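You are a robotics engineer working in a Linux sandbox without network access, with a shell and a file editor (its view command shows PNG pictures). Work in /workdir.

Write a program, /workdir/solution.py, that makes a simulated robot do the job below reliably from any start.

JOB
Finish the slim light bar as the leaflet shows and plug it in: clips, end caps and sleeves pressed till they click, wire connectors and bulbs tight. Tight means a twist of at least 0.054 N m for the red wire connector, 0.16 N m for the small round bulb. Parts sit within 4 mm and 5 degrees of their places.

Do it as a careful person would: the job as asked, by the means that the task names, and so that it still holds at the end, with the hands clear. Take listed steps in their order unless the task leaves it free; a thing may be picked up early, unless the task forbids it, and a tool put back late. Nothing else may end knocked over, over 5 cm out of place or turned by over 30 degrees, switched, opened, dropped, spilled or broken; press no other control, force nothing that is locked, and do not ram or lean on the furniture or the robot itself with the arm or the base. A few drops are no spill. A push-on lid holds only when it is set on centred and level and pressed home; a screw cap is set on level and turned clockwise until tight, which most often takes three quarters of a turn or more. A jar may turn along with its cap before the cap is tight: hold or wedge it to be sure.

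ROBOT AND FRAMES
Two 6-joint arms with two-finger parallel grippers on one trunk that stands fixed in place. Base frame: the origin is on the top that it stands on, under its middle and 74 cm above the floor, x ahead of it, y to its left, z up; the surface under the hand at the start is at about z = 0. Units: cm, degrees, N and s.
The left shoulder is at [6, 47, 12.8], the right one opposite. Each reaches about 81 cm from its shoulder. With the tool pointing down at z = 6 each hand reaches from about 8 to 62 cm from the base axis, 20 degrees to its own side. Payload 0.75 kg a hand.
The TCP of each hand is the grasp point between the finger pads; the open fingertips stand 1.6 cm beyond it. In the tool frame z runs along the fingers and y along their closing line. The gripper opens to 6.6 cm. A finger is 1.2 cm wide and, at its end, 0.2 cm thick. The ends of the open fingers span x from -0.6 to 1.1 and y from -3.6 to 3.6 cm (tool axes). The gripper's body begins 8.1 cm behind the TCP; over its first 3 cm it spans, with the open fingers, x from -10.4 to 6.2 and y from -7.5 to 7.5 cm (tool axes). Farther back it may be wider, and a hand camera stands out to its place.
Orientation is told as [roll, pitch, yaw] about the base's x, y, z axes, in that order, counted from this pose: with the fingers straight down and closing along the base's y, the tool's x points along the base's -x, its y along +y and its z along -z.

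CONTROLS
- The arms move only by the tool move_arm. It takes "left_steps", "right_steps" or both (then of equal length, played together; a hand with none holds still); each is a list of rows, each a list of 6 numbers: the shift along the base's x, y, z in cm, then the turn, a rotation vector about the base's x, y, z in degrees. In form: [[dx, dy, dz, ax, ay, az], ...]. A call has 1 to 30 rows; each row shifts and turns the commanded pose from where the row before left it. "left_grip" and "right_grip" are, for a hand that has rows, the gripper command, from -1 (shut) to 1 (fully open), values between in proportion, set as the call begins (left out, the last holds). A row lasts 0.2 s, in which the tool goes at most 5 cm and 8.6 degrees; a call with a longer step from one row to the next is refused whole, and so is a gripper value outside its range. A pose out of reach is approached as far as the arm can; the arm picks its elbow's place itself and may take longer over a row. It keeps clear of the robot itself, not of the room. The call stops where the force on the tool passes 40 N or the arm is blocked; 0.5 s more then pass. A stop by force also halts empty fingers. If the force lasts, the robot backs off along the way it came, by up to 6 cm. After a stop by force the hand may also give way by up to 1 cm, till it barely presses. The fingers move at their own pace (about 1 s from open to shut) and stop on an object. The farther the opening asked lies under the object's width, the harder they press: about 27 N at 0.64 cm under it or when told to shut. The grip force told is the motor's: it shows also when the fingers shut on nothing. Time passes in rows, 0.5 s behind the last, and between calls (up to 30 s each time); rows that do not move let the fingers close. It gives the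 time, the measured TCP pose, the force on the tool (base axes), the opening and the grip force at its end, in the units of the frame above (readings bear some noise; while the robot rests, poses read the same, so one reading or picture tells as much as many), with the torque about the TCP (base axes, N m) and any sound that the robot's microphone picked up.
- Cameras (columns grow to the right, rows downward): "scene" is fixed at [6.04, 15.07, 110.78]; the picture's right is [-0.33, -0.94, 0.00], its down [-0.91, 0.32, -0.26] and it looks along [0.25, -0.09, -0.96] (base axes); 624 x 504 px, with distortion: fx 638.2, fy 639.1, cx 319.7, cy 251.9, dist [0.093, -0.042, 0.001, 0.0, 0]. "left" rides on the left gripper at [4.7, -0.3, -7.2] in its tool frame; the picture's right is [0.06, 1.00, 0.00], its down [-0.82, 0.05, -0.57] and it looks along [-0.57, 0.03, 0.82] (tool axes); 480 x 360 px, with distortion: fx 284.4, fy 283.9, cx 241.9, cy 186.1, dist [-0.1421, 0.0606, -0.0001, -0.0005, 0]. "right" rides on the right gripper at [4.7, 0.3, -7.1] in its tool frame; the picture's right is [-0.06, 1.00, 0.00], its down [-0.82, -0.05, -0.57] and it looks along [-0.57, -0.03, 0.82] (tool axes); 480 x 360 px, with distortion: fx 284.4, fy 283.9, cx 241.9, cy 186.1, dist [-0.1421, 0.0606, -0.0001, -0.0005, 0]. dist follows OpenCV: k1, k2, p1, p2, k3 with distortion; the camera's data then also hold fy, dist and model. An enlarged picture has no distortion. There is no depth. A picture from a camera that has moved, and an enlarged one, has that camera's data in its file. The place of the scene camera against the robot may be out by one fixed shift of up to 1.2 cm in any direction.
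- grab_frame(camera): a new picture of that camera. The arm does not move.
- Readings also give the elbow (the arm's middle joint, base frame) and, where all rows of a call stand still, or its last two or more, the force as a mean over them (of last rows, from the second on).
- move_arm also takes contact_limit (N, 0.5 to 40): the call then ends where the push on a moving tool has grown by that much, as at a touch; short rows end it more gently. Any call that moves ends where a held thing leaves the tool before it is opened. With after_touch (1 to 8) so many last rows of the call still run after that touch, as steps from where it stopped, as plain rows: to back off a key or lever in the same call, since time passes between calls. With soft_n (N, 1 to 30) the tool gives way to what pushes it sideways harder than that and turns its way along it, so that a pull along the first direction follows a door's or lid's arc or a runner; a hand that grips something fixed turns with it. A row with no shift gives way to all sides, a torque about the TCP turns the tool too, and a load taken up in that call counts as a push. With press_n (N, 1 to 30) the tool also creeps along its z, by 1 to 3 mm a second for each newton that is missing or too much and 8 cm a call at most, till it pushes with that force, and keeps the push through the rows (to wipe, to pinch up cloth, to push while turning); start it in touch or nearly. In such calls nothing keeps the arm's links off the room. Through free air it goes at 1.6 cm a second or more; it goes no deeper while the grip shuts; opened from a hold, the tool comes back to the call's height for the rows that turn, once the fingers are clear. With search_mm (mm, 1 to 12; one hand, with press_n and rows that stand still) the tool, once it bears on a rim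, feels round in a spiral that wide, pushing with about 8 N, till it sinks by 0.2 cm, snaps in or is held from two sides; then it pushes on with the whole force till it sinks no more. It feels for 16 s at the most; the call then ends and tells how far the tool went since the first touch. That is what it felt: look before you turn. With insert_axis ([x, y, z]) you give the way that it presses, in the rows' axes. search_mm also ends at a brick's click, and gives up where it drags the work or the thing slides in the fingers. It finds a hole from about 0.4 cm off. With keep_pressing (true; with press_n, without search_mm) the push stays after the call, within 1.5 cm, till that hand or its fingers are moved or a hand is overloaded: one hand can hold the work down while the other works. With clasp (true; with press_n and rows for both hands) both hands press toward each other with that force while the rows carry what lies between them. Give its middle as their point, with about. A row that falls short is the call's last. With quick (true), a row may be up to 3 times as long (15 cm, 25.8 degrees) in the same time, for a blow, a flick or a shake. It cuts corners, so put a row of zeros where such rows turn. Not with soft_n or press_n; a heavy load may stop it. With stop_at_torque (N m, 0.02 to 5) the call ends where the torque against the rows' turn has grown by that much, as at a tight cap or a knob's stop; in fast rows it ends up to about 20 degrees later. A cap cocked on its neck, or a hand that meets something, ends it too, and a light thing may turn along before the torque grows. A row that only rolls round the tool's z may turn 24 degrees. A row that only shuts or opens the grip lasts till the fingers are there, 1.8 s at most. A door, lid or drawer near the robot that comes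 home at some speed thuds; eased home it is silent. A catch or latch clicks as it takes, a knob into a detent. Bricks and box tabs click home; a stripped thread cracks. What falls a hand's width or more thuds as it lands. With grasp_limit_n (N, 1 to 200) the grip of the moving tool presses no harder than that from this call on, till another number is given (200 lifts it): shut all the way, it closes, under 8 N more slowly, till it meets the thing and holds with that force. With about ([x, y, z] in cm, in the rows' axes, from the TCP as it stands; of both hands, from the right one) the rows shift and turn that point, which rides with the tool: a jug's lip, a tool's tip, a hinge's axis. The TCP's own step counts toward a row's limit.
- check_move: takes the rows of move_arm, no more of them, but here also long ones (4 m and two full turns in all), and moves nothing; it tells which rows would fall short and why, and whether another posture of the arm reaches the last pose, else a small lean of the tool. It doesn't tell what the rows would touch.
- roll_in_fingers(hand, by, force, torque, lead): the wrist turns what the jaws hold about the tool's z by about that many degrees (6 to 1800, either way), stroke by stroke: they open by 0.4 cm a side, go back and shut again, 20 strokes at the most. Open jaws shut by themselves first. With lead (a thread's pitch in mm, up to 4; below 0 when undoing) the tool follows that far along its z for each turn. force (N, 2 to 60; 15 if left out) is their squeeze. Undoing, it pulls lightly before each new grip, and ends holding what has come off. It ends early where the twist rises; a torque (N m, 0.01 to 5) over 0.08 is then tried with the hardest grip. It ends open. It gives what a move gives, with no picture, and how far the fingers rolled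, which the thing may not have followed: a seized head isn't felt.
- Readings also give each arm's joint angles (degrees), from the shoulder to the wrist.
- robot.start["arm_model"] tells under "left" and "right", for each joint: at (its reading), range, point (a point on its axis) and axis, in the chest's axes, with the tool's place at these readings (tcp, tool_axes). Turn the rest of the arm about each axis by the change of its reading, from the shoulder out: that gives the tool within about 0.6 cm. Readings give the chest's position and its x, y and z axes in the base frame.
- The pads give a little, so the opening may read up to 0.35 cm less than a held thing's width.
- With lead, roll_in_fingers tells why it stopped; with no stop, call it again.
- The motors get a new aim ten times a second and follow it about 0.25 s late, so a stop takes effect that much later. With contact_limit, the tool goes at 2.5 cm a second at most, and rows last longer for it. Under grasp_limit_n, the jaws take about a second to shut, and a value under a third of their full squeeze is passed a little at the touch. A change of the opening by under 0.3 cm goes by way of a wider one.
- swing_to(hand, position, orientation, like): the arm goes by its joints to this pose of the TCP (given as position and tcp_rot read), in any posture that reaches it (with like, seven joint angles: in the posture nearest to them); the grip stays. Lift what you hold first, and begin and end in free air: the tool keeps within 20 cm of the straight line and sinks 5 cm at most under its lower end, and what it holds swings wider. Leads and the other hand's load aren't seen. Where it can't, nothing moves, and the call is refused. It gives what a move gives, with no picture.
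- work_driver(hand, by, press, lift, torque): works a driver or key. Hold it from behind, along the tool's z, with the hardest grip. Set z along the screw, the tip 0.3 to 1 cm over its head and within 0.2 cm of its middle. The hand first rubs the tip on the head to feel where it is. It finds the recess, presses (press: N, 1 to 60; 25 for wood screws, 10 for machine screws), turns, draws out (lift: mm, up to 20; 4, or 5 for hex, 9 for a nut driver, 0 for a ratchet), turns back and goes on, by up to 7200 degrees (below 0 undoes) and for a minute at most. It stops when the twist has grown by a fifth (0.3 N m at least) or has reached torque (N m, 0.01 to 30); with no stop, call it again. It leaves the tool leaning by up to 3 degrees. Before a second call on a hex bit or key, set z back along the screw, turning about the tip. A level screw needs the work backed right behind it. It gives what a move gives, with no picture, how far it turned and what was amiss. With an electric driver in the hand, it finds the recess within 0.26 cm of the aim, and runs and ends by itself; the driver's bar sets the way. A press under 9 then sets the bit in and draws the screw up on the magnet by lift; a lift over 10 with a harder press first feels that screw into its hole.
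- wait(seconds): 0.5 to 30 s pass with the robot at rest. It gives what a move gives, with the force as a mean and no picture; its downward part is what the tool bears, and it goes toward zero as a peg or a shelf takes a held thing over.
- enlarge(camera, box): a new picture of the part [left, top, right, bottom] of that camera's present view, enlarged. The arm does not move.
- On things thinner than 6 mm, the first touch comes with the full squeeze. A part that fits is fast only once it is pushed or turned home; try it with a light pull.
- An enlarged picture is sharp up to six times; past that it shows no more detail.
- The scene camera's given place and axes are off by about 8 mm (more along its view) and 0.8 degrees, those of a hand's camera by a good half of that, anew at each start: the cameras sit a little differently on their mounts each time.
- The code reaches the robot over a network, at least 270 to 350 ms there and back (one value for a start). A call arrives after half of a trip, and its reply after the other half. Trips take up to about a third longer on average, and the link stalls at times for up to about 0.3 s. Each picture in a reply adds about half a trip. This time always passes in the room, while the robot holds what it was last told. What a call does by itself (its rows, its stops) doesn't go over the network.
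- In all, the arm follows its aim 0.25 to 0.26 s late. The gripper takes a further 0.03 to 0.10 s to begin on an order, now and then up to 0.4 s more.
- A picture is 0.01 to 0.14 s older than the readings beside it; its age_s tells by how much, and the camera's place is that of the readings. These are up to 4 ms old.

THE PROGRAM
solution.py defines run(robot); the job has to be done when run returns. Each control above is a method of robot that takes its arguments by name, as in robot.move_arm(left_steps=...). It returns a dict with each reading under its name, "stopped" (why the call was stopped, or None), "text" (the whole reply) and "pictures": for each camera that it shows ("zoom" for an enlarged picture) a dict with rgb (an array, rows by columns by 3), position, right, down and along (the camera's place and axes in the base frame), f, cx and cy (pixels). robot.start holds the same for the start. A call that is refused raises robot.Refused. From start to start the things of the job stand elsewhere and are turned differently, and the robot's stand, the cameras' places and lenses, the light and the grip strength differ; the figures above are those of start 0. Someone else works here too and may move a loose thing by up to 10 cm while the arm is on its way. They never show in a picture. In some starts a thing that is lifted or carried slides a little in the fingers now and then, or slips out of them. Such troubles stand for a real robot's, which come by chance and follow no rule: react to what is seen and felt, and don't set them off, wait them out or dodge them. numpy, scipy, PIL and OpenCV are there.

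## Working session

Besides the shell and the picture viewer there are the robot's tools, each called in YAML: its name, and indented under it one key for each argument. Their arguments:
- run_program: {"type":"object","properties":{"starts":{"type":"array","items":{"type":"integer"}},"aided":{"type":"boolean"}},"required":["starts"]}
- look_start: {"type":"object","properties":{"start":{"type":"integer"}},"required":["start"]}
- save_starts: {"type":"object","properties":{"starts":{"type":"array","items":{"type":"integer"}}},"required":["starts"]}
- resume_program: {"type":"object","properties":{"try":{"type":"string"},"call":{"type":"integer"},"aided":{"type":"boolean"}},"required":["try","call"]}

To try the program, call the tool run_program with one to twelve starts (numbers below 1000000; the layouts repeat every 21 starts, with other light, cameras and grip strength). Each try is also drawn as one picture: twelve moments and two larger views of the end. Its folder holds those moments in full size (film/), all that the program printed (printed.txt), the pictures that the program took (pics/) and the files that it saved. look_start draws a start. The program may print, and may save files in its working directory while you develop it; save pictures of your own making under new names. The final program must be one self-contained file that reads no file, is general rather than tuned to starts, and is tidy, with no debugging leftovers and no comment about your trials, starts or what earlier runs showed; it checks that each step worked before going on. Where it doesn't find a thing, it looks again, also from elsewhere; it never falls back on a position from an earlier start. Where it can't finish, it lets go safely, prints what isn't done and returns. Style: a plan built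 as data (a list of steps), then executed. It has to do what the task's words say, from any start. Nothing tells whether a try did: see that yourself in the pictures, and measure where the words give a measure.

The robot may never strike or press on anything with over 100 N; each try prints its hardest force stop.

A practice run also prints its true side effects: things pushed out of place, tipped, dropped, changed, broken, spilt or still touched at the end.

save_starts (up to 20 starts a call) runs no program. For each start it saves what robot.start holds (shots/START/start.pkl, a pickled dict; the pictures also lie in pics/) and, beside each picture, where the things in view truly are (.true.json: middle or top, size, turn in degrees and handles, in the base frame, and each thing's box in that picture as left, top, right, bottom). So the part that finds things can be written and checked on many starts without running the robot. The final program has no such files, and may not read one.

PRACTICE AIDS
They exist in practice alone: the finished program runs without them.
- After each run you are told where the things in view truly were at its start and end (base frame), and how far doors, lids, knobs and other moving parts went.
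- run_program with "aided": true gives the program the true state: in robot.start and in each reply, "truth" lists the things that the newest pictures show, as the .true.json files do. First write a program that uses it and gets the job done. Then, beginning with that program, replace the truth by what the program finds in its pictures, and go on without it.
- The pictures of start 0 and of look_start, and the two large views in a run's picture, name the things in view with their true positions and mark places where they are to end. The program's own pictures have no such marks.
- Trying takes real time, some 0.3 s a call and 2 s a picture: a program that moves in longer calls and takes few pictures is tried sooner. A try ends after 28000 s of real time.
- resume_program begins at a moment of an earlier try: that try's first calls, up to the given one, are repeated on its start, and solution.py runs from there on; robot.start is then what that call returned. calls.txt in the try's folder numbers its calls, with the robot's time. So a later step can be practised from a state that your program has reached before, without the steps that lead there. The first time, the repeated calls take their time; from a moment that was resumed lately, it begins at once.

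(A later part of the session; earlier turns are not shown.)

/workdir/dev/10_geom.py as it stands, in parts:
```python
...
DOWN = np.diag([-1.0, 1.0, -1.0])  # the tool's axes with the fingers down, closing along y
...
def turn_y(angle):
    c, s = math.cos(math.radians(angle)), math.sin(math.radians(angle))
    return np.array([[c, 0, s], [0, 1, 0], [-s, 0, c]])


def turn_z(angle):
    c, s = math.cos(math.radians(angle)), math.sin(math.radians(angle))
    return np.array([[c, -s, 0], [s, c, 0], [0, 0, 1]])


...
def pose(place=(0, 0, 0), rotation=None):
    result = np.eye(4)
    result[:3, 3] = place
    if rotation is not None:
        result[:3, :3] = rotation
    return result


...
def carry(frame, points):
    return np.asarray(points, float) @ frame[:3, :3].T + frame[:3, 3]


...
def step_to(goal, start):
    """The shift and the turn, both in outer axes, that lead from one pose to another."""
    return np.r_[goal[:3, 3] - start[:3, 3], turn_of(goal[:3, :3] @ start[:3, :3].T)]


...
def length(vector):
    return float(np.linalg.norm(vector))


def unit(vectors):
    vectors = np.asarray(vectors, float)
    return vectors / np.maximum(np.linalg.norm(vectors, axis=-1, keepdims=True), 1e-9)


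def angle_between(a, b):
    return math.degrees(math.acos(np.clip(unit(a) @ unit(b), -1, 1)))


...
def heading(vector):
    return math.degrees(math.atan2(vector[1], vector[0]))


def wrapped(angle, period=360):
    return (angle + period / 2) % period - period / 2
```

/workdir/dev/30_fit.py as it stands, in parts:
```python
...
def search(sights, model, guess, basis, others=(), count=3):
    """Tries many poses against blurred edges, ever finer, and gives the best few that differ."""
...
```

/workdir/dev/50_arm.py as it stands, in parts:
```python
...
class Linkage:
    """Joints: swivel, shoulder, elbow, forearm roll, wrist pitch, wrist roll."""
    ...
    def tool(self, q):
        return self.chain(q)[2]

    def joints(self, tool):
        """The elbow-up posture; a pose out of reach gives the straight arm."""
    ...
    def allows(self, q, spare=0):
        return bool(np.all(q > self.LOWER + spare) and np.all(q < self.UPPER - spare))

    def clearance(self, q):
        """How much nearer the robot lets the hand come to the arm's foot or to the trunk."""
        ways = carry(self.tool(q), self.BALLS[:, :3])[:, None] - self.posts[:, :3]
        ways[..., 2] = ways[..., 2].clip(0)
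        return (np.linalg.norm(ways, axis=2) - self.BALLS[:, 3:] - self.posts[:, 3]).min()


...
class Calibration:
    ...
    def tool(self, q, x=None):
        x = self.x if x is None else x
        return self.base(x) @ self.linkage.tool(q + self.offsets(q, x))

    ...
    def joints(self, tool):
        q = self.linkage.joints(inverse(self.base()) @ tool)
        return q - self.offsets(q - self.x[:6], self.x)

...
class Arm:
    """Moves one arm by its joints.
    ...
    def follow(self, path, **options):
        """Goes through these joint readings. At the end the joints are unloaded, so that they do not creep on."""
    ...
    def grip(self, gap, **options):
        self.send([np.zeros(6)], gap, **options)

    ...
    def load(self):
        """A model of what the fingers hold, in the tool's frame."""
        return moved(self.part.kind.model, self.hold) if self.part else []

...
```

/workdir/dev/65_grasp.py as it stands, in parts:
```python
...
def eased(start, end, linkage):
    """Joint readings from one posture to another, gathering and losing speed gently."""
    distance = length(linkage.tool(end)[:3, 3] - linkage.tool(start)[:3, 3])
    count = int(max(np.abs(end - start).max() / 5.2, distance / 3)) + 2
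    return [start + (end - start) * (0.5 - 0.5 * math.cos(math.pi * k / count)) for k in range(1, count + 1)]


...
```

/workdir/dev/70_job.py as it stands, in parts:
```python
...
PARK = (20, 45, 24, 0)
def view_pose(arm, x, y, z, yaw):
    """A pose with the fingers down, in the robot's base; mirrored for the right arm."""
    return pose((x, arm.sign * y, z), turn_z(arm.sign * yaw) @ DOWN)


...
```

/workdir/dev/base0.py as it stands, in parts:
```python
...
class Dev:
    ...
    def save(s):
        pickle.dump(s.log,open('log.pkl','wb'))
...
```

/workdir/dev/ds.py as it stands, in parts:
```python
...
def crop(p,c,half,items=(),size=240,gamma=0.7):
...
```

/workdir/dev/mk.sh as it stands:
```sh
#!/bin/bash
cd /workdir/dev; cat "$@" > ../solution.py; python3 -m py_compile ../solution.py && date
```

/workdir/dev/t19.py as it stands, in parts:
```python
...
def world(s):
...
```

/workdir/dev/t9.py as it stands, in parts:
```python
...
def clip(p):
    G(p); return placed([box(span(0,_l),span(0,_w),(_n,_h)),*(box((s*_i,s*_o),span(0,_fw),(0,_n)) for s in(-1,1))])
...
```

```bash
cd /workdir/dev; cat e18.py; echo ------; cat t32.py; ls ../runs | tail -8
```

```text
def run(robot):
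    a=Arm(robot,'right'); b=Arm(robot,'left'); K=a.linkage
    b.follow(eased(b.q,b.linkage.joints(view_pose(b,*PARK)),b.linkage))
    a.follow(eased(a.q,K.joints(pose((24,-32,16),turn_z(90)@DOWN)),K))
    F=PLUG.resting(18.65,-38.4,0.92,-90)
    for gap in(6.6,3.4,0):
        a.grip(gap)
        for dz in(0,-0.6):
          for flip in(0,180):
            o=''
            for lean in range(-150,151,10):
                T=F@pose(rotation=turn_z(flip))@pose((0,0,2.65+dz),turn_y(lean)@DOWN)@pose((-PAD_X,0,-1.2)); q=K.joints(T)
                if angle_between(T[:3,2],-Z)>62: continue
                if not K.allows(q,-5): o+=' %d:lim'%lean; continue
                P=[a.aim,backed(T,6),T]; rows=[step_to(x,c).tolist() for c,x in zip(P,P[1:])]
                t=robot.check_move(right_steps=rows)['text']; m=re.search(r'short by ([\d.]+)',t)
                o+=' %d:%s(%.1f)'%(lean,'ok' if not m else 'X'+m[1],K.clearance(q))
            print(gap,dz,flip,o)
------
exec(open('t19.py').read().split("if __name__")[0])
w,o=world(1); W=w.table; W.parts=[Part(PLUG,PLUG.resting(-12.15,-31.9,0.92,-90),1)]+[Part(st.kind,pose(st.place),1,'fitted') for st in PLAN[:-1]]
p=W.parts[0]; rel=Relief(W.model([p])); a=w.arms[1]
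for g in grasps(PLUG):
    e=Stop(rel,spins(PLUG,p.frame)).easiest(a,g)
    if e[0]<99: print('start',angle_between(g.frame[:3,2],-Z),g.cost,e[0])
for spot in((-12.15,-31.9),(-10.5,-26),(-10,-22),(-12,-20),(-8,-30)):
  o=[]
  for yaw in range(0,360,30):
    F=PLUG.resting(*spot,.92,yaw); c=best_carry(w.arms,PLUG,Stop(rel,spins(PLUG,F)),[(Stop(rel,spins(PLUG,pose(PLAN[-1].place)),2.6),None)]); o.append('%d:%s'%(yaw,ROUTE(c)))
  print(spot,' '.join(o))
036_start4
036_start9
037_start0
038_start0
038_start1
038_start3
039_start1
tmp
```

```bash
cd /workdir; cat runs/039_start1/printed.txt; cat runs/037_start0/printed.txt | head -60 | cut -c1-260; cat dev/e17.py dev/e16.py
```

```text
   follow  [ 4.1 -2.7  3.1]
   follow  [5.5 5.9 3.2]
6.6 0 0  -150:ok(0.8) -140:ok(0.6) -130:ok(0.3) -120:X2.1(0.0) -110:X2.5(-0.3) -100:X3.0(-0.6) -90:X3.6(-1.3) -80:X4.4(-2.2) -70:X5.4(-3.2) -60:X6.4(-4.1) -50:X7.3(-4.9) -40:X8.3(-5.7) -30:X9.3(-6.3)
6.6 0 180  30:X5.7(-6.1) 40:X4.5(-5.4) 50:X3.4(-4.6) 60:X2.5(-3.7) 70:X1.5(-2.8) 80:X0.6(-1.8) 90:X5.4(-0.9) 100:X3.3(-0.5) 110:X1.2(-0.2) 120:ok(0.2) 130:ok(0.4) 140:ok(0.7) 150:ok(0.9)
6.6 -0.6 0  -150:ok(1.3) -140:ok(1.1) -130:ok(0.8) -120:X2.0(0.5) -110:X2.4(0.2) -100:X2.9(-0.2) -90:X3.5(-0.9) -80:X4.2(-1.9) -70:X5.1(-2.9) -60:X6.1(-3.8) -50:X7.1(-4.7) -40:X8.0(-5.5) -30:X9.0(-6.2)
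6.6 -0.6 180  30:X5.4(-6.0) 40:X4.3(-5.2) 50:X3.2(-4.4) 60:X2.1(-3.4) 70:X1.2(-2.5) 80:X6.1(-1.5) 90:X4.4(-0.6) 100:X1.9(-0.1) 110:ok(0.3) 120:ok(0.6) 130:ok(0.9) 140:ok(1.1) 150:ok(1.4)
3.4 0 0  -150:ok(0.8) -140:ok(0.6) -130:ok(0.3) -120:X2.1(0.0) -110:X2.5(-0.3) -100:X3.0(-0.6) -90:X3.6(-1.3) -80:X4.4(-2.2) -70:X5.4(-3.2) -60:X6.4(-4.1) -50:X7.3(-4.9) -40:X8.3(-5.7) -30:X9.3(-6.3)
3.4 0 180  30:X4.5(-6.1) 40:X3.3(-5.4) 50:X2.2(-4.6) 60:X1.2(-3.7) 70:X6.1(-2.8) 80:X4.9(-1.8) 90:X3.2(-0.9) 100:X1.3(-0.5) 110:ok(-0.2) 120:ok(0.2) 130:ok(0.4) 140:ok(0.7) 150:ok(0.9)
3.4 -0.6 0  -150:ok(1.3) -140:ok(1.1) -130:ok(0.8) -120:X2.0(0.5) -110:X2.4(0.2) -100:X2.9(-0.2) -90:X3.5(-0.9) -80:X4.2(-1.9) -70:X5.1(-2.9) -60:X6.1(-3.8) -50:X7.1(-4.7) -40:X8.0(-5.5) -30:X9.0(-6.2)
3.4 -0.6 180  30:X4.3(-6.0) 40:X3.2(-5.2) 50:X2.0(-4.4) 60:X1.0(-3.4) 70:X6.0(-2.5) 80:X4.3(-1.5) 90:X2.2(-0.6) 100:X0.5(-0.1) 110:ok(0.3) 120:ok(0.6) 130:ok(0.9) 140:ok(1.1) 150:ok(1.4)
0 0 0  -150:ok(0.8) -140:ok(0.6) -130:ok(0.3) -120:X2.1(0.0) -110:X2.5(-0.3) -100:X3.0(-0.6) -90:X3.6(-1.3) -80:X4.4(-2.2) -70:X5.4(-3.2) -60:X6.4(-4.1) -50:X7.3(-4.9) -40:X8.3(-5.7) -30:X9.3(-6.3)
0 0 180  30:X3.2(-6.1) 40:X1.6(-5.4) 50:X6.0(-4.6) 60:X5.1(-3.7) 70:X3.5(-2.8) 80:X1.9(-1.8) 90:ok(-0.9) 100:ok(-0.5) 110:ok(-0.2) 120:ok(0.2) 130:ok(0.4) 140:ok(0.7) 150:ok(0.9)
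0 -0.6 0  -150:ok(1.3) -140:ok(1.1) -130:ok(0.8) -120:X2.0(0.5) -110:X2.4(0.2) -100:X2.9(-0.2) -90:X3.5(-0.9) -80:X4.2(-1.9) -70:X5.1(-2.9) -60:X6.1(-3.8) -50:X7.1(-4.7) -40:X8.0(-5.5) -30:X9.0(-6.2)
0 -0.6 180  30:X3.2(-6.0) 40:X1.7(-5.2) 50:X0.4(-4.4) 60:X4.9(-3.4) 70:X3.1(-2.5) 80:X1.5(-1.5) 90:ok(-0.6) 100:ok(-0.1) 110:ok(0.3) 120:ok(0.6) 130:ok(0.9) 140:ok(1.1) 150:ok(1.4)
23.65 -33.4 60 [ 0.    0.87 -0.5 ]
q [ -11.85   10.35  156.64   71.37   63.44 -165.75] 
 right hand would fall short: row 4, 5 (row 4: the arm would meet the robot's body; short by 0.4 cm and 2.0 degrees; no clear posture reaches the last pose from here; it does with the tool turned by [-11.0, 5.0, 9.0] degrees about the base axes) {'stopped': No
23.65 -33.4 30 [ 0.    0.5  -0.87]
q [  11.54  -11.06  154.46   48.32   40.99 -117.03] 
 every row is in reach 
23.65 -38.4 60 [ 0.    0.87 -0.5 ]
q [ -26.24   11.61  153.37   57.26   67.44 -165.42] 
 right hand would fall short: row 4, 5 (row 4: the arm would meet the robot's body; short by 0.6 cm and 4.0 degrees; no clear posture reaches the last pose from here; it does with the tool turned by [-11.0, 5.0, 9.0] degrees about the base axes) 
23.65 -38.4 30 [ 0.    0.5  -0.87]
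q [  -4.52  -11.64  155.04   42.29   47.8  -126.63] 
 right hand would fall short: row 4, 5 (row 4: the arm would meet the robot's body; short by 0.5 cm and 1.0 degrees; no clear posture reaches the last pose from here; it does with the tool turned by [-15.0, 0.0, 0.0] degrees about the base axes) 
18.65 -33.4 60 [ 0.    0.87 -0.5 ]
q [ -16.31    7.25  166.14   70.2    62.05 -172.81] 
 right hand would fall short: row 3, 4 (row 3: the arm would meet the robot's body; short by 0.6 cm and 3.0 degrees; no clear posture reaches the last pose from here) 
18.65 -33.4 30 [ 0.    0.5  -0.87]
q [  15.89  -21.38  163.29   48.43   40.   -112.62] 
 right hand would fall short: row 4, 5 (row 4: the arm would meet the robot's body; short by 1.2 cm and 2.0 degrees; no clear posture reaches the last pose from here; it does with the tool turned by [-15.0, 0.0, 0.0] degrees about the base axes) 
def run(robot):
    robot=Logged(robot); w=restore('/workdir/runs/033_start0/cp_2.pkl'); step=PLAN[2]
    part=w.insert(w.fetch(step),step); checkpoint(w,'in')
    STROKE=150
    thread, (_, touch, width, depth) = step.thread, step.kind.grips[0]
    opening = min(width + 1, Arm.OPEN); arm=w.arms[0]
    def grasp_pose(arm, angle):
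        tool = pose(step.place + touch + (depth - thread.pitch * min(angle / 360, 2)) * Z, DOWN)
        return turned(tool, Z * (arm.joints(tool)[5] + STROKE))
    w.travel(arm, backed(grasp_pose(arm, 0), 4.5), opening); w.observe(arm)
    arm.follow(arm.line(backed(grasp_pose(arm, 0), 2.8), 0.5)); w.observe(arm)
    def tq(): return -np.array(arm.reply[arm.side + "_ft_torque"]) @ arm.linkage.tool(arm.q)[:3, 2]
    def series():
        a=arm.linkage.joints(arm.aim)[5]; T=[tq()]; Q=[a-arm.q[5]]
        for k in range(6):
            arm.take(robot.wait(seconds=0.5)); T.append(tq()); Q.append(a-arm.q[5])
        return '%s mean %.3f lag %s'%(np.array(T),np.mean(T),np.array(Q))
    angle=0
    for stroke in range(5):
        tool=grasp_pose(arm,angle)
        if angle:
            arm.grip(opening)
            q=arm.joints(tool); q=q+arm.sag(q); rows=[]
            for a in np.linspace(arm.q[5],-STROKE,math.ceil(abs(STROKE+arm.q[5])/24)+1)[1:]:
                aim=arm.linkage.tool(np.r_[q[:5],a]); rows.append(step_to(aim,arm.aim)); arm.aim=aim
            arm.send(rows,quick=True); LOG('back',step_to(arm.tool,tool))
        arm.follow(arm.line(tool,0.5))
        arm.grip(0,grasp_limit_n=20 if stroke<4 else 200)
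        LOG("grip", arm.gap, arm.reply[arm.side + "_grasp_force"], step_to(arm.tool, tool), TRUTH(w, part, part.frame))
        while arm.q[5]<STROKE-10 and (stroke<3 or arm.q[5]<-STROKE+85):
            before=arm.q[5]; by=min(max(640-angle,30),STROKE-before)
            arm.roll(grasp_pose(arm,angle+by),before+by,7); angle+=arm.q[5]-before
            LOG('angle %d'%angle,series(),arm.gap,step_to(arm.tool,tool)[:3])
            if angle>860 and stroke==2: break
        w.observe(arm); LOG(near('connector',11.5))
    w.let_go(arm)
def run(robot):
    robot=Logged(robot); w=restore('/workdir/runs/031_start0/cp_plug.pkl'); arm=w.arms[1]
    goal=pose(OUTLET-1.6*Z)
    for h in (1.9,1.8,1.7,1.6,1.45,1.3):
        arm.follow(arm.line(shifted(goal,h*Z)@inverse(arm.hold),0.1))
        w.feel(arm,w.observe(arm)); LOG(h,'felt',step_to(arm.held,goal),arm.q)
    for f in (3,6,10,14):
        h=max(arm.held[2,3]-goal[2,3]-0.3,0)
        arm.push(shifted(goal,h*Z)@inverse(arm.hold),f); LOG('push',f,step_to(arm.held,goal),arm.force,arm.clicked)
        w.feel(arm,w.observe(arm),(0.3,0.04,0.3,1,6,1)); LOG('felt',step_to(arm.held,goal))
        if abs(step_to(arm.held,goal)[4])>8: break
    LOG(near('plug',OUTLET[1]))
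```

```bash
cd /workdir/dev; ls ../runs/038_start0 ../runs/038_start1; python3 -c "
import pickle
d=pickle.load(open('chk_all.pkl','rb')); print(type(d),len(d)); print(d[0] if isinstance(d,list) else list(d)[:3])
"; cat > t34.py <<'E'
exec(open('t19.py').read().split("if __name__")[0])
for s in range(20):
    w,o=world(s); out=[]
    for p in w.table.parts:
        m=p.middle+o
        d=[length(m[:2]-c) for c in((6,47),(6,-47),(0,0))]
        if min(d[:2])<19 or d[2]<16: out.append('%s %s %.1f yaw %d'%(p.kind.name,m[:2],min(d),heading(p.frame[:,0])))
    print(s,len(w.table.parts),out)
E
python3 t34.py
```

```text
../runs/038_start0:
calls.txt
chk.pkl
film
film.png
pics
printed.txt
solution.py

../runs/038_start1:
calls.txt
chk.pkl
film
film.png
pics
printed.txt
solution.py
<class 'tuple'> 4
[array([False, False, False, ..., False, False, False], shape=(2045,)), array([[-60.31843361, -12.97103468, 157.81760945,  76.60552211,
         38.69997993,  52.36878384],
       [  6.81078855, -22.7469624 , 155.44268814, -24.89236475,
         27.55643497,  45.16901235],
       [ 65.30092723,  14.87466412,  99.85799761,  29.59801757,
         76.43705181,  61.17572083],
       ...,
       [-28.4093949 , -22.60240843, 147.01670459,  10.22739726,
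         58.63339333, -64.87753375],
       [ 14.33159947, -19.75693423, 149.9676266 ,  46.64736733,
         33.48276002, 102.09579848],
       [ 48.76995802,  10.78092637, 116.3837455 ,  64.76932652,
         39.98734469,  86.56397407]], shape=(2045, 6)), array([[ 14.12508779, -61.22790515,  18.84601416],
       [ 21.88284001, -45.09424707,  22.43715539],
       [ 23.03717528,  -9.9686877 ,  27.69775296],
       ...,
       [ 22.51234318, -55.91628099,  25.84068362],
       [ 23.85603931, -42.43061831,  23.68797863],
       [ 29.35065797, -20.35637135,  23.01905244]], shape=(2045, 3))]
0 15 ['clip [18.5 34.2] 17.9 yaw -112']
1 16 ['connector [ 3.5 34. ] 13.2 yaw -35', 'plug [ 18.6 -37.9] 15.5 yaw -90']
2 16 []
3 15 []
4 15 ['clip [16.2 32.8] 17.5 yaw 79']
5 15 []
6 14 ['connector [15.5 31.2] 18.4 yaw 38']
7 16 ['clip [19.5 43.9] 13.9 yaw 115', 'connector [15.4 33.4] 16.5 yaw 5', 'bulb [21.5 51.5] 16.1 yaw -89']
8 16 ['connector [19.4 34.7] 18.2 yaw -44']
9 16 ['clip [13.6 32.9] 16.0 yaw 104']
10 15 []
11 16 ['clip [20.  35.7] 18.0 yaw 180', 'connector [21.2 45.3] 15.3 yaw 26']
12 16 ['clip [22.3 47.3] 16.3 yaw -85', 'connector [18.  37.6] 15.2 yaw -61']
13 16 ['end cap [21.6 42.4] 16.3 yaw 46']
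14 15 ['end cap [ 14.  -34.1] 15.2 yaw 125']
15 15 ['clip [21.8 37.1] 18.6 yaw -6', 'connector [16.5 31.2] 19.0 yaw 136']
16 16 []
17 16 []
18 16 ['connector [13.6 30.3] 18.3 yaw 128']
19 16 ['connector [19.  40.6] 14.5 yaw 169']
```

```bash
cd /workdir; sed -n '/^def run/,$p' runs/038_start0/solution.py; cat runs/038_start0/printed.txt | head -10 | cut -c1-400
```

```text
def run(robot):
    a=Arm(robot,'right'); b=Arm(robot,'left'); K=a.linkage
    b.follow(eased(b.q,b.linkage.joints(view_pose(b,*PARK)),b.linkage))
    rng=np.random.default_rng(int(abs(robot.start['right_position'][0]*1000))); out=[]; t0=time.time()
    while time.time()-t0<240:
        T=pose((rng.uniform(5,34),rng.uniform(-70,0),rng.uniform(1,14)),turn_z(rng.uniform(0,360))@turn_y(rng.uniform(-65,65))@turn(X*rng.normal()*6)@DOWN)
        q=K.joints(T)
        if not K.allows(q,2) or (q[2]<138 and T[1,3]<-15) or length(T[:2,3]-(6,-47))<12: continue
        path=eased(a.q,q,K); path=path[len(path)//3::max(len(path)//3,1)]+[q]
        P=[a.aim]+[K.tool(x) for x in path]; rows=[step_to(x,c).tolist() for c,x in zip(P,P[1:])]
        try: r=robot.check_move(right_steps=rows)
        except robot.Refused: continue
        out.append((q,T,len(rows),r['text']))
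    pickle.dump(out,open('chk.pkl','wb')); print(len(out))
   follow  [1.2 1.4 1.8]
614
```

```bash
cd /workdir/dev; cat > e19.py <<'E'
def run(robot):
    a=Arm(robot,'left'); b=Arm(robot,'right'); K=a.linkage
    b.follow(eased(b.q,b.linkage.joints(view_pose(b,*PARK)),b.linkage))
    a.follow(eased(a.q,K.joints(pose((30,40,14),DOWN)),K))
    rng=np.random.default_rng(int(abs(robot.start['right_position'][0]*1000))); out=[]
    for gap in (6.6,3.6,2.6,0):
        a.grip(gap); a.grip(gap); n=0
        while n<70:
            az=rng.uniform(-100,20); out_=turn_z(az)[:,0]; z=rng.uniform(0.8,4) if rng.random()<.8 else rng.uniform(4,9)
            R=turn_z(az+180+rng.normal()*55)@turn_y(-rng.uniform(0,65))@turn_z(rng.choice([0,180])+rng.normal()*25)@DOWN
            at=lambda r: pose(np.r_[K.shoulder[:2],z]+r*out_,R)
            rs=np.arange(24,8,-0.1); c=[K.clearance(K.joints(at(r))) for r in rs]
            bad=[r for r,x in zip(rs,c) if x<0]
            if not bad: continue
            rs=bad[0]+2-np.arange(26)*0.22
            if not all(K.allows(K.joints(at(r)),2) for r in rs[:20]): continue
            path=eased(a.q,K.joints(at(rs[0]+4)),K); path=[path[len(path)//3],path[2*len(path)//3],path[-1]]
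            P=[a.aim]+[K.tool(x) for x in path]+[at(r) for r in rs]; rows=[step_to(x,c).tolist() for c,x in zip(P,P[1:])]
            try: r=robot.check_move(left_steps=rows)
            except robot.Refused: continue
            out.append((gap,a.gap,P[4:],r['text'])); n+=1
    pickle.dump(out,open('chk.pkl','wb')); print(len(out)); print(out[0][3]); print(out[-1][3])
E
./mk.sh [0-9]*.py devrun.py e19.py
```

```text
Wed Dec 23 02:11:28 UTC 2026
```

run_program:
  starts: [0,7]

```text
start 0: the program ran to its end; ended at 134 s after 290 calls; force stops 0; side effects: none; picture: runs/040_start0/film.png
truly, at the start (base frame, cm): brass cover middle [22.2, 0.8, 2.2], turned 91.0 degrees; yellow cord clip middle [18.5, 34.2, 1.0], turned 158.0 degrees; red wire connector middle [15.9, 13.4, 1.2], turned -175.0 degrees; black end cap middle [42.7, 33.4, 2.7], turned 101.0 degrees; yellow cord clip middle [30.3, 26.0, 1.9], turned -90.0 degrees; red wire connector middle [29.8, 23.0, 2.1], turned 94.0 degrees; brass sleeve middle [48.2, -7.4, 2.0], turned -109.0 degrees; small round bulb middle [43.3, 40.5, 4.0], turned -109.0 degrees; brass sleeve middle [45.8, -15.2, 2.0], turned -90.0 degrees; small round bulb middle [48.0, 23.2, 4.9], turned -160.0 degrees; brass sleeve middle [45.8, -23.5, 2.0], turned -90.0 degrees; small round bulb middle [46.7, 14.3, 4.9], turned 106.0 degrees; brass sleeve middle [45.8, -31.8, 2.0], turned -90.0 degrees; small round bulb middle [49.2, 5.2, 4.9], turned -11.0 degrees; light bar plug middle [23.6, -32.9, 1.7], turned 180.0 degrees; light bar kit board middle [36.3, -3.5, 1.2], turned -90.0 degrees
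truly, at the end (base frame, cm): brass cover middle [22.2, 0.8, 2.2], turned 91.0 degrees; yellow cord clip middle [18.5, 34.2, 1.0], turned 158.0 degrees; red wire connector middle [15.9, 13.4, 1.2], turned -175.0 degrees; black end cap middle [42.7, 33.4, 2.7], turned 101.0 degrees; yellow cord clip middle [30.3, 26.0, 1.9], turned -90.0 degrees; red wire connector middle [29.8, 23.0, 2.1], turned 94.0 degrees; black end cap middle [50.4, -37.6, 2.7], turned 65.0 degrees; brass sleeve middle [48.2, -7.4, 2.0], turned -109.0 degrees; small round bulb middle [43.3, 40.5, 4.0], turned -109.0 degrees; brass sleeve middle [45.8, -15.2, 2.0], turned -90.0 degrees; small round bulb middle [48.0, 23.2, 4.9], turned -160.0 degrees; brass sleeve middle [45.8, -23.5, 2.0], turned -90.0 degrees; small round bulb middle [46.7, 14.3, 4.9], turned 106.0 degrees; brass sleeve middle [45.8, -31.8, 2.0], turned -90.0 degrees; small round bulb middle [49.2, 5.2, 4.9], turned -11.0 degrees; light bar plug middle [23.6, -32.9, 1.7], turned 180.0 degrees
   follow  [2.4 0.9 4.1]
   follow  [ 3.1 -0.6 -1.2]
280
left hand would fall short: row 18, 19, 20, 21, 22, 23, 24, 25, 26, 27, 28, 29 (row 18: the arm would meet the robot's body; short by 0.4 cm and 0.0 degrees; no clear posture reaches the last pose from here)
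left hand would fall short: row 26, 27, 28, 29 (row 26: the arm would meet the robot's body; short by 0.4 cm and 0.0 degrees; no clear posture reaches the last pose from here)

start 7: the program ran to its end; ended at 117 s after 290 calls; force stops 0; side effects: none; picture: runs/040_start7/film.png
truly, at the start (base frame, cm): brass cover middle [22.2, 4.9, 2.7], turned 80.0 degrees; yellow cord clip middle [19.5, 43.9, 1.0], turned 25.0 degrees; red wire connector middle [15.4, 33.4, 1.2], turned 5.0 degrees; black end cap middle [50.4, 41.6, 2.7], turned 165.0 degrees; yellow cord clip middle [30.3, 36.0, 1.9], turned -90.0 degrees; red wire connector middle [42.0, 31.2, 2.1], turned 176.0 degrees; black end cap middle [19.4, -23.9, 1.8], turned -172.0 degrees; brass sleeve middle [48.6, 2.0, 2.0], turned -123.0 degrees; small round bulb middle [36.9, 39.8, 4.9], turned 159.0 degrees; brass sleeve middle [47.8, -6.3, 2.0], turned 139.0 degrees; small round bulb middle [21.5, 51.5, 4.0], turned -89.0 degrees; brass sleeve middle [46.4, -24.2, 2.0], turned -80.0 degrees; small round bulb middle [56.1, 33.2, 4.0], turned -97.0 degrees; brass sleeve middle [34.9, -30.7, 2.0], turned 103.0 degrees; small round bulb middle [45.8, 10.7, 4.9], turned -90.0 degrees; light bar plug middle [23.6, -22.9, 1.7], turned 180.0 degrees
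truly, at the end (base frame, cm): brass cover middle [22.2, 4.9, 2.7], turned 80.0 degrees; yellow cord clip middle [19.5, 43.9, 1.0], turned 25.0 degrees; black end cap middle [50.4, 41.6, 2.7], turned 165.0 degrees; yellow cord clip middle [30.3, 36.0, 1.9], turned -90.0 degrees; red wire connector middle [42.0, 31.2, 2.1], turned 176.0 degrees; black end cap middle [19.4, -23.9, 1.8], turned -172.0 degrees; brass sleeve middle [48.6, 2.0, 2.0], turned -123.0 degrees; small round bulb middle [36.9, 39.8, 4.9], turned 159.0 degrees; brass sleeve middle [47.8, -6.3, 2.0], turned 139.0 degrees; small round bulb middle [21.5, 51.5, 4.0], turned -89.0 degrees; brass sleeve middle [46.4, -24.2, 2.0], turned -80.0 degrees; small round bulb middle [56.1, 33.2, 4.0], turned -97.0 degrees; brass sleeve middle [34.9, -30.7, 2.0], turned 103.0 degrees; small round bulb middle [45.8, 10.7, 4.9], turned -90.0 degrees; light bar plug middle [23.6, -22.9, 1.7], turned 180.0 degrees; yellow t-shirt middle [30.0, -47.8, 3.5], its own corners (two of the hem, then the upper outer ends) [[27.4, -43.6, 0.1], [31.1, -47.6, 0.1], [27.3, -59.1, 0.1], [26.4, -50.8, 0.1]], the middle of its top edge [27.9, -51.0, 5.8], 16% lying open
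   follow  [ 1.4 -1.7  0.2]
   follow  [ 2.3 -1.1 -0.9]
280
left hand would fall short: row 9, 10, 11, 12, 13, 14, 15, 16, 17, 18, 19, 20, 21, 22, 23, 24, 25, 26, 27, 28, 29 (row 9: the arm would meet the robot's body; short by 0.4 cm and 0.0 degrees; no clear posture reaches the last pose from here)
left hand would fall short: row 23, 24, 25, 26, 27, 28, 29 (row 23: the arm would meet the robot's body; short by 0.4 cm and 0.0 degrees; no clear posture reaches the last pose from here)
```

```bash
cd /workdir/dev; cat > t35.py <<'E'
exec(open('dv.py').read())
D=[]
for r in ('040_start0','040_start7'):
    st=pickle.load(open(f'../shots/{r.split("start")[1]}/start.pkl','rb'))
    K=Linkage(st['arm_model']['left'],np.array(st['chest position']))
    for gap,g,P,text in pickle.load(open(f'../runs/{r}/chk.pkl','rb')):
        m=re.search(r'\(row (\d+): ([^;]*); short by ([\d.]+) cm',text)
        if not m: D.append((g,P[-1],K,'free')); continue
        k=int(m[1])-4
        if k<=0 or 'body' not in m[2]: continue
        T=P[k].copy(); out=unit((T[:3,3]-K.shoulder)*(1,1,0)); T[:3,3]+=out*float(m[3])
        D.append((g,T,K,'hit'))
print(len(D),sum(d[3]=='free' for d in D))
H=[d for d in D if d[3]=='hit']
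for g in (6.6,3.6,2.6,0):
    c=np.array([K.clearance(K.joints(T)) for gg,T,K,_ in H if abs(gg-g)<.3]); print(g,len(c),np.percentile(c,[0,10,50,90,100]))
pickle.dump([(g,T,K.shoulder) for g,T,K,_ in H],open('hits.pkl','wb'))
def model(x,g,T,sh):
    B=np.array([(x[0],s*(x[1]+x[2]*g/2),x[3],x[4]) for s in(-1,1)]+[(x[5],s*x[6],x[7],x[8]) for s in(-1,1)]+[(x[9],0,x[10],x[11]),(0,0,x[12],x[13])])
    posts=np.array([(*sh[:2],x[14],10),(*sh[:2],x[15],x[16])])
    w=carry(T,B[:,:3])[:,None]-posts[:,:3]; w[...,2]=w[...,2].clip(0)
    d=np.linalg.norm(w,axis=2)-B[:,3:]-posts[:,3]
    return d.min(),np.unravel_index(d.argmin(),d.shape)
x0=np.array([.2,.15,1,-1.8,3.9,0,3.7,-7.3,5.9,-8.4,-11.9,4.5,-15.3,6.7,2.5,10.9,4.2])
f=lambda x: np.r_[[model(x,g,T,K.shoulder)[0] for g,T,K,_ in H],0.1*(x-x0)]
s=least_squares(f,x0,loss='soft_l1',f_scale=.1); print(s.x); r=f(s.x)[:len(H)]; print(np.percentile(r,[0,5,25,50,75,95,100]))
from collections import Counter
print(Counter(model(s.x,g,T,K.shoulder)[1] for g,T,K,_ in H))
print([round(model(s.x,g,T,K.shoulder)[0],1) for g,T,K,k in D if k=='free'])
E
python3 t35.py
```

```text
555 12
6.6 139 [-2.79 -1.25 -0.17  0.98  1.78]
3.6 139 [-2.73 -1.75 -0.5   0.64  1.74]
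2.6 138 [-2.73 -2.07 -0.91  0.26  1.32]
0 127 [-3.2  -2.62 -1.25  0.26  1.84]
[  0.19  -0.02   1.04  -1.63   3.33  -0.41   4.04 -10.11   5.59 -10.09 -16.33   4.17 -15.3    6.7    4.98  10.9    4.2 ]
[-2.4  -1.2  -0.53  0.    0.46  1.08  1.83]
Counter({(np.int64(0), np.int64(0)): 200, (np.int64(1), np.int64(0)): 180, (np.int64(3), np.int64(0)): 86, (np.int64(2), np.int64(0)): 74, (np.int64(4), np.int64(0)): 3})
[np.float64(-2.2), np.float64(-1.1), np.float64(-1.3), np.float64(-1.4), np.float64(-0.4), np.float64(-0.8), np.float64(-1.5), np.float64(-0.3), np.float64(-2.5), np.float64(-2.7), np.float64(-2.1), np.float64(-1.0)]
```

```bash
cd /workdir/dev; cat >> t35.py <<'E'
A=np.array([(heading(T[:3,3]-K.shoulder),T[2,3],g,angle_between(T[:3,2],-Z),length((T[:3,3]-K.shoulder)[:2])) for g,T,K,_ in H])
who=np.array([model(s.x,g,T,K.shoulder)[1][0] for g,T,K,_ in H])
for a in range(-100,20,8):
    m=(A[:,0]>=a)&(A[:,0]<a+8); print(a,m.sum(),np.percentile(r[m],[10,50,90]), np.median(r[m&(who<2)]),np.median(r[m&(who>=2)]))
for z in (0.8,1.5,2.5,3.2,4,6):
    m=(A[:,1]>=z)&(A[:,1]<z+.8); print('z',z,m.sum(),np.percentile(r[m],[10,50,90]))
for t in range(0,65,10):
    m=(A[:,3]>=t)&(A[:,3]<t+10); print('tilt',t,m.sum(),np.percentile(r[m],[10,50,90]))
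E
python3 t35.py 2>&1 | tail -28; python3 -c "
from PIL import Image
im=Image.open('/workdir/shots/7/pics/000_scene.png'); a=im.crop((200,340,400,504)).resize((800,656),Image.LANCZOS); b=im.crop((500,90,624,220)).resize((620,650),Image.LANCZOS)
W=Image.new('RGB',(1420,656)); W.paste(a,(0,0)); W.paste(b,(800,0)); W.point(lambda v:255*(v/255)**.6).save('/workdir/pics/a.png')"
```

```text
-100 34 [-0.76 -0.14  0.48] -0.20975552760873573 0.07320160163527945
-92 31 [-1.02 -0.4   0.35] -0.401021695705559 -0.40720343305160256
-84 45 [-1.23 -0.44  0.33] -0.4864855601623592 -0.30379796110054613
-76 29 [-1.18 -0.54  0.3 ] -0.6280792602879748 -0.3143370487569328
-68 40 [-1.19 -0.51  0.53] -0.6591561187654982 0.34456731150015507
-60 24 [-0.82 -0.05  0.7 ] -0.2850724925030228 0.047265293613156345
-52 33 [-0.73  0.21  1.02] 0.375661465037914 0.05000719483954974
-44 29 [-0.75  0.39  1.25] 0.4584759660475024 -0.40011531285596824
-36 47 [-0.81  0.2   1.06] 0.3829337926589309 -0.11816977678060248
-28 39 [-0.45  0.24  0.97] 0.3352448399400725 -0.3141437619800893
-20 43 [-0.87  0.04  0.91] -0.004781146593185959 0.15411239914629604
-12 38 [-0.83  0.1   0.99] 0.06272432360180158 0.10496563409892623
-4 33 [-0.64 -0.02  0.86] -0.04065969994823959 0.3263516465835439
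4 36 [-0.64  0.2   0.91] 0.1528006654361782 0.24190766050485557
12 42 [-0.47  0.13  0.79] 0.14461259809981453 0.08813531758969262
z 0.8 109 [-1.19 -0.26  0.61]
z 1.5 118 [-1.01 -0.15  0.76]
z 2.5 124 [-0.78  0.04  0.93]
z 3.2 109 [-0.88  0.09  1.04]
z 4 21 [-0.66 -0.04  0.47]
z 6 16 [-0.82 -0.    0.75]
tilt 0 86 [-0.81  0.19  1.03]
tilt 10 86 [-0.92 -0.03  0.71]
tilt 20 82 [-1.   -0.07  0.84]
tilt 30 93 [-0.94 -0.19  0.78]
tilt 40 83 [-0.95 -0.    0.87]
tilt 50 78 [-1.1  -0.01  0.87]
tilt 60 35 [-0.75  0.11  1.34]
```

View /workdir/pics/a.png

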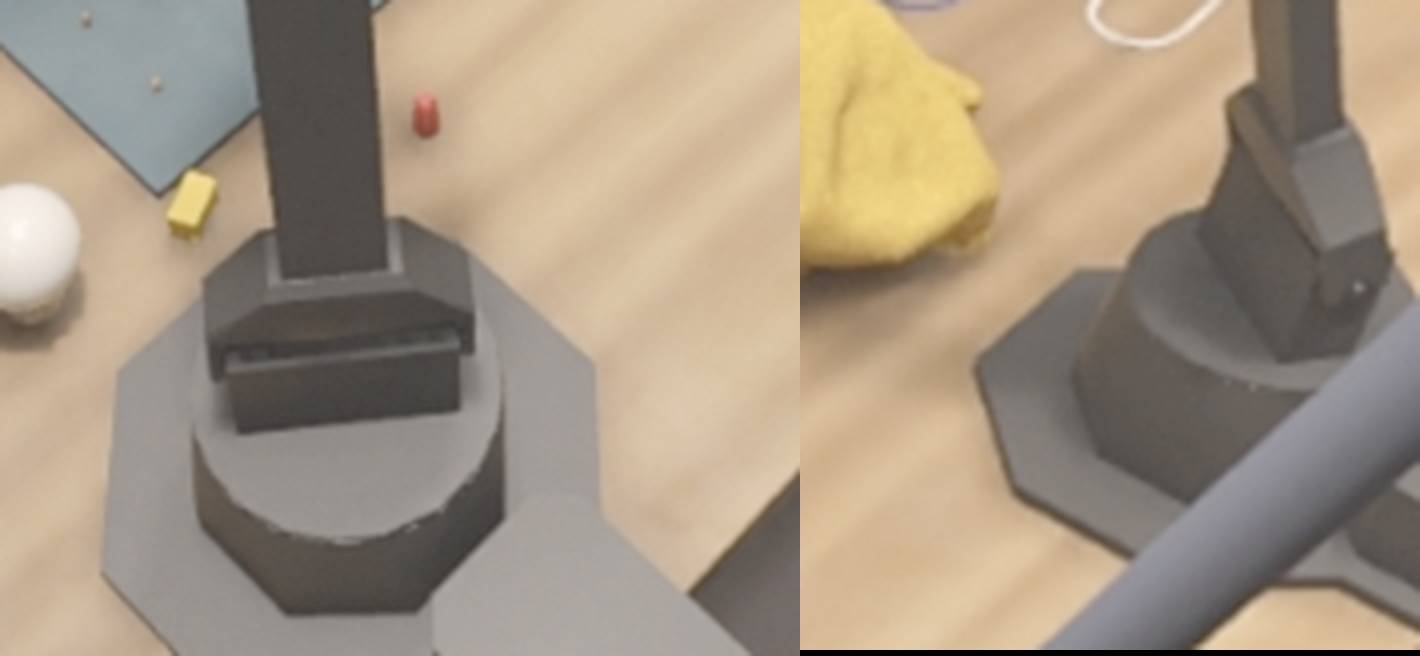

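```bash
cd /workdir/dev; cat > t36.py <<'E'
exec(open('dv.py').read())
from collections import Counter
H=pickle.load(open('hits.pkl','rb'))
G=np.array([h[0] for h in H]); TT=np.array([h[1] for h in H]); SH=np.array([h[2] for h in H])
names='tipx0 tipx1 tipy tipz kx0 kx1 ky kz bx by bz camx camy camz rearx rearz a slope phi oct drum top'.split()
x0=np.array([-.15,.84,.15,1.55,-2.2,1.95,2.7,-4.1,3,7.5,-8.1,6.2,2.2,-6.9,-10.4,-9,11.5,0.6,0,1,7.5,8])
def pts(x):
    n=len(G); P=[]
    for s in(-1,1):
        for px in x[:2]: P.append(np.c_[np.full(n,px),s*(G/2+x[2]),np.full(n,x[3])])
        for px in x[4:6]: P.append(np.c_[np.full(n,px),s*(G/2+x[6]),np.full(n,x[7])])
        for px in (-x[8],x[8]): P.append(np.tile((px,s*x[9],x[10]),(n,1)))
        P.append(np.tile((x[11],s*x[12],x[13]),(n,1))); P.append(np.tile((x[14],s*1.5,x[15]),(n,1)))
    P=np.stack(P,1)
    ex=[P[:,i]*(1-t)+P[:,i+2]*t for i in(0,1,8,9) for t in(.25,.5,.75)]
    return np.concatenate([P,np.stack(ex,1)],1)
def dist(x):
    W=np.einsum('nij,nkj->nki',TT[:,:3,:3],pts(x))+TT[:,None,:3,3]; W[...,:2]-=SH[:,None,:2]
    r=np.hypot(W[...,0],W[...,1]); az=np.degrees(np.arctan2(W[...,1],W[...,0]))
    ro=r*np.cos(np.radians(wrapped(az-x[18],45)))
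    r=r+x[19]*(ro-r)*np.clip(1-W[...,2]/8,0,1)
    d=np.minimum((r-(x[16]-x[17]*W[...,2]))/np.hypot(1,x[17])+np.clip(W[...,2]-x[21],0,None),r-x[20]+np.clip(W[...,2]-16,0,None))
    return d
for phi in (0,11,22,33):
    x0[18]=phi
    s=least_squares(lambda x:np.r_[dist(x).min(1),0.05*(x-x0)],x0,loss='soft_l1',f_scale=.1); d=dist(s.x); r=d.min(1)
    print(dict(zip(names,s.x.round(2).tolist()))); print(s.cost,np.percentile(r,[0,5,25,50,75,95,100]),sorted(Counter(d.argmin(1).tolist()).items()))
E
python3 t36.py
```

```text
{'tipx0': 0.06, 'tipx1': 0.61, 'tipy': 0.33, 'tipz': 0.53, 'kx0': -1.78, 'kx1': 1.81, 'ky': 1.87, 'kz': -4.57, 'bx': 0.37, 'by': 7.17, 'bz': -8.14, 'camx': 3.36, 'camy': 2.46, 'camz': -7.22, 'rearx': -11.38, 'rearz': -14.24, 'a': 10.62, 'slope': -0.23, 'phi': 1.31, 'oct': 1.34, 'drum': -0.4, 'top': 7.62}
19.568480252228085 [-2.25 -1.   -0.39 -0.    0.32  0.77  1.62] [(0, 28), (1, 70), (2, 38), (3, 34), (4, 21), (5, 14), (6, 8), (7, 2), (8, 23), (9, 72), (10, 23), (11, 33), (12, 19), (13, 22), (14, 11), (15, 3), (16, 4), (17, 2), (18, 17), (19, 8), (20, 6), (21, 25), (22, 4), (23, 6), (24, 18), (25, 6), (26, 6), (27, 20)]
{'tipx0': -0.03, 'tipx1': 0.6, 'tipy': 0.38, 'tipz': 0.47, 'kx0': -1.8, 'kx1': 1.86, 'ky': 1.92, 'kz': -4.63, 'bx': 0.44, 'by': 7.22, 'bz': -8.21, 'camx': 3.7, 'camy': 1.99, 'camz': -7.57, 'rearx': -12.08, 'rearz': -14.71, 'a': 10.73, 'slope': -0.21, 'phi': 3.13, 'oct': 1.19, 'drum': 5.77, 'top': 7.73}
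19.560926844827865 [-2.23 -1.   -0.39  0.01  0.32  0.82  1.6 ] [(0, 28), (1, 75), (2, 37), (3, 36), (4, 21), (5, 15), (6, 5), (7, 2), (8, 25), (9, 72), (10, 24), (11, 37), (12, 19), (13, 23), (14, 8), (15, 3), (16, 5), (17, 2), (18, 16), (19, 5), (20, 9), (21, 22), (22, 1), (23, 8), (24, 16), (25, 5), (26, 5), (27, 19)]
{'tipx0': 0.21, 'tipx1': 0.47, 'tipy': 0.23, 'tipz': 0.2, 'kx0': -1.65, 'kx1': 1.58, 'ky': 1.62, 'kz': -4.77, 'bx': 0.62, 'by': 6.84, 'bz': -8.07, 'camx': 1.99, 'camy': 2.7, 'camz': -6.2, 'rearx': -11.84, 'rearz': -14.57, 'a': 11.68, 'slope': -0.12, 'phi': 20.28, 'oct': -0.83, 'drum': 5.66, 'top': 7.88}
20.012014548831875 [-2.41 -1.07 -0.37 -0.    0.36  0.75  1.34] [(0, 32), (1, 76), (2, 35), (3, 24), (4, 24), (5, 18), (6, 12), (7, 2), (8, 23), (9, 81), (10, 26), (11, 28), (12, 19), (13, 27), (14, 10), (15, 2), (16, 3), (17, 2), (18, 15), (19, 6), (20, 9), (21, 19), (22, 2), (23, 5), (24, 16), (25, 4), (26, 5), (27, 18)]
{'tipx0': 0.02, 'tipx1': 0.62, 'tipy': 0.31, 'tipz': 0.16, 'kx0': -1.69, 'kx1': 1.68, 'ky': 1.76, 'kz': -4.78, 'bx': 0.5, 'by': 7.05, 'bz': -8.26, 'camx': 3.71, 'camy': 1.71, 'camz': -7.87, 'rearx': -11.83, 'rearz': -14.57, 'a': 11.27, 'slope': -0.16, 'phi': 34.19, 'oct': 0.09, 'drum': 4.96, 'top': 7.89}
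20.245963034490984 [-2.23 -1.05 -0.41  0.    0.38  0.74  1.48] [(0, 37), (1, 80), (2, 34), (3, 34), (4, 24), (5, 17), (6, 4), (7, 2), (8, 22), (9, 79), (10, 26), (11, 31), (12, 19), (13, 26), (14, 7), (15, 2), (16, 2), (17, 2), (18, 15), (19, 5), (20, 5), (21, 18), (22, 2), (23, 4), (24, 17), (25, 4), (26, 4), (27, 21)]
```

```bash
cd /workdir/dev; cat > t37.py <<'E'
exec(open('dv.py').read())
from collections import Counter
H=pickle.load(open('hits.pkl','rb'))
G=np.array([h[0] for h in H]); TT=np.array([h[1] for h in H]); SH=np.array([h[2] for h in H])
def seg(c,a,b):
    d=b-a; t=np.clip(((c-a)*d).sum(-1)/((d*d).sum(-1)+1e-9),0,1); return np.linalg.norm(c-a-t[:,None]*d,axis=1)
def dist(x,nb):
    c=SH*(1,1,0)+x[:3]; c=np.einsum('nji,nj->ni',TT[:,:3,:3],c-TT[:,:3,3]); D=[]
    for s in(-1,1):
        off=np.c_[0*G,G/2,0*G]; m=np.array([1,s,1])
        D.append(seg(c,(x[3:6]+off)*m,(x[6:9]+off)*m)-x[9]-10)
    for k in range(nb):
        y=x[10+7*k:17+7*k]; D.append(seg(c,np.tile(y[:3],(len(G),1)),np.tile(y[3:6],(len(G),1)))-y[6]-10)
    return np.array(D).T
rng=np.random.default_rng(0); res=[]
for it in range(30):
    x0=np.r_[0,0,4,.2,0,-1.6,0,1.5,-6,3.3, 0,-4,-10,0,4,-10,5, -9,0,-15,0,0,-15,5]; x0=x0+rng.normal(size=len(x0))*(it>0)*1.0
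    s=least_squares(lambda x:np.r_[dist(x,2).min(1),0.01*(x-x0)],x0,loss='soft_l1',f_scale=.1); res.append((s.cost,s.x))
for c,x in sorted(res,key=lambda r:r[0])[:3]:
    d=dist(x,2); r=d.min(1); print(round(c,2),x[:3],x[3:10],x[10:17],x[17:]); print(np.percentile(r,[0,5,25,50,75,95,100]),sorted(Counter(d.argmin(1).tolist()).items()))
E
python3 t37.py
```

```text
20.29 [ 0.64 -0.11  5.85] [ 0.18  0.1  -0.09  2.13  1.96 -6.68  2.2 ] [ -1.82  -4.83 -10.71  -1.11   5.08 -10.63   4.26] [-11.33   0.26 -14.47   3.69  -1.47 -10.4    2.31]
[-2.7  -0.97 -0.38  0.    0.35  0.91  1.82] [(0, 210), (1, 191), (2, 137), (3, 5)]
20.38 [ 0.62 -0.1   5.88] [ 0.18  0.11 -0.12  2.23  1.97 -6.99  2.23] [ -1.7   -4.7  -10.78  -0.98   4.95 -10.72   4.43] [-10.94   0.24 -14.27  -0.39  -0.25 -18.9    2.55]
[-2.68 -0.98 -0.39  0.    0.35  0.91  1.73] [(0, 212), (1, 194), (2, 133), (3, 4)]
20.39 [ 0.62 -0.1   5.88] [ 0.18  0.11 -0.13  2.25  1.98 -7.08  2.24] [ -1.68  -4.65 -10.83  -0.97   4.9  -10.77   4.49] [-10.63  -0.09 -15.68   0.35  -0.47 -16.94   3.13]
[-2.68 -0.98 -0.39 -0.    0.35  0.92  1.73] [(0, 212), (1, 193), (2, 135), (3, 3)]
```

```bash
cd /workdir/dev; cat >> t37.py <<'E'
x=sorted(res,key=lambda r:r[0])[0][1]; d=dist(x,2); r=d.min(1)
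print([np.percentile(r[a:a+68],[10,50,90]) for a in range(0,540,68)])
from collections import Counter
for rr in ('040_start0','040_start7'):
    print(Counter(re.search(r'short by ([\d.]+ cm and [\d.]+)',t)[1] if 'short by' in t else 'ok' for *_,t in pickle.load(open(f'../runs/{rr}/chk.pkl','rb'))).most_common(12))
st=pickle.load(open('../shots/0/start.pkl','rb')); K=Linkage(st['arm_model']['left'],np.array(st['chest position']))
Q=np.array([K.joints(T) for T in TT])
for j in range(6):
    o=np.argsort(Q[:,j]); print(j,[(round(Q[i,j].mean()),round(float(np.median(r[i])),2),round(float(r[i].std()),2)) for i in np.array_split(o,8)])
E
sed -i 's/range(30)/range(3)/' t37.py; python3 t37.py | tail -9
```

```text
[array([-0.67, -0.04,  0.72]), array([-0.43,  0.16,  0.88]), array([-1.09, -0.12,  0.39]), array([-0.9 , -0.  ,  0.68]), array([-0.58, -0.01,  0.95]), array([-0.54,  0.04,  0.62]), array([-0.75,  0.  ,  0.51]), array([-0.97, -0.03,  0.84])]
[('0.4 cm and 0.0', 135), ('0.5 cm and 0.0', 79), ('0.3 cm and 0.0', 59), ('ok', 6), ('0.6 cm and 0.0', 1)]
[('0.4 cm and 0.0', 127), ('0.5 cm and 0.0', 78), ('0.3 cm and 0.0', 64), ('ok', 6), ('0.9 cm and 0.0', 2), ('1.0 cm and 0.0', 1), ('0.6 cm and 0.0', 1), ('1.1 cm and 0.0', 1)]
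0 [(-103, 0.13, 0.71), (-82, -0.16, 0.68), (-63, -0.09, 0.55), (-46, 0.11, 0.79), (-28, 0.16, 0.58), (-12, -0.04, 0.52), (1, -0.15, 0.41), (24, 0.11, 0.58)]
1 [(-27, -0.03, 0.77), (-19, -0.03, 0.65), (-14, -0.06, 0.67), (-9, 0.14, 0.65), (-3, -0.04, 0.45), (3, 0.07, 0.6), (10, 0.03, 0.49), (18, -0.0, 0.54)]
2 [(134, 0.14, 0.45), (139, -0.17, 0.45), (142, -0.03, 0.5), (146, 0.14, 0.55), (148, 0.07, 0.65), (151, 0.22, 0.56), (153, -0.06, 0.6), (156, -0.3, 0.82)]
3 [(-29, 0.01, 0.65), (-12, -0.08, 0.49), (-6, -0.07, 0.48), (-2, 0.06, 0.56), (2, 0.15, 0.59), (6, -0.02, 0.57), (13, -0.06, 0.59), (33, -0.03, 0.92)]
4 [(47, -0.04, 0.74), (55, 0.14, 0.64), (60, -0.04, 0.75), (65, 0.11, 0.54), (71, -0.06, 0.52), (76, -0.11, 0.57), (81, -0.07, 0.57), (88, 0.1, 0.53)]
5 [(-152, 0.16, 0.66), (-81, -0.35, 0.8), (-28, 0.11, 0.56), (-8, -0.06, 0.52), (11, -0.04, 0.51), (33, 0.21, 0.69), (106, -0.0, 0.53), (154, -0.05, 0.42)]
```

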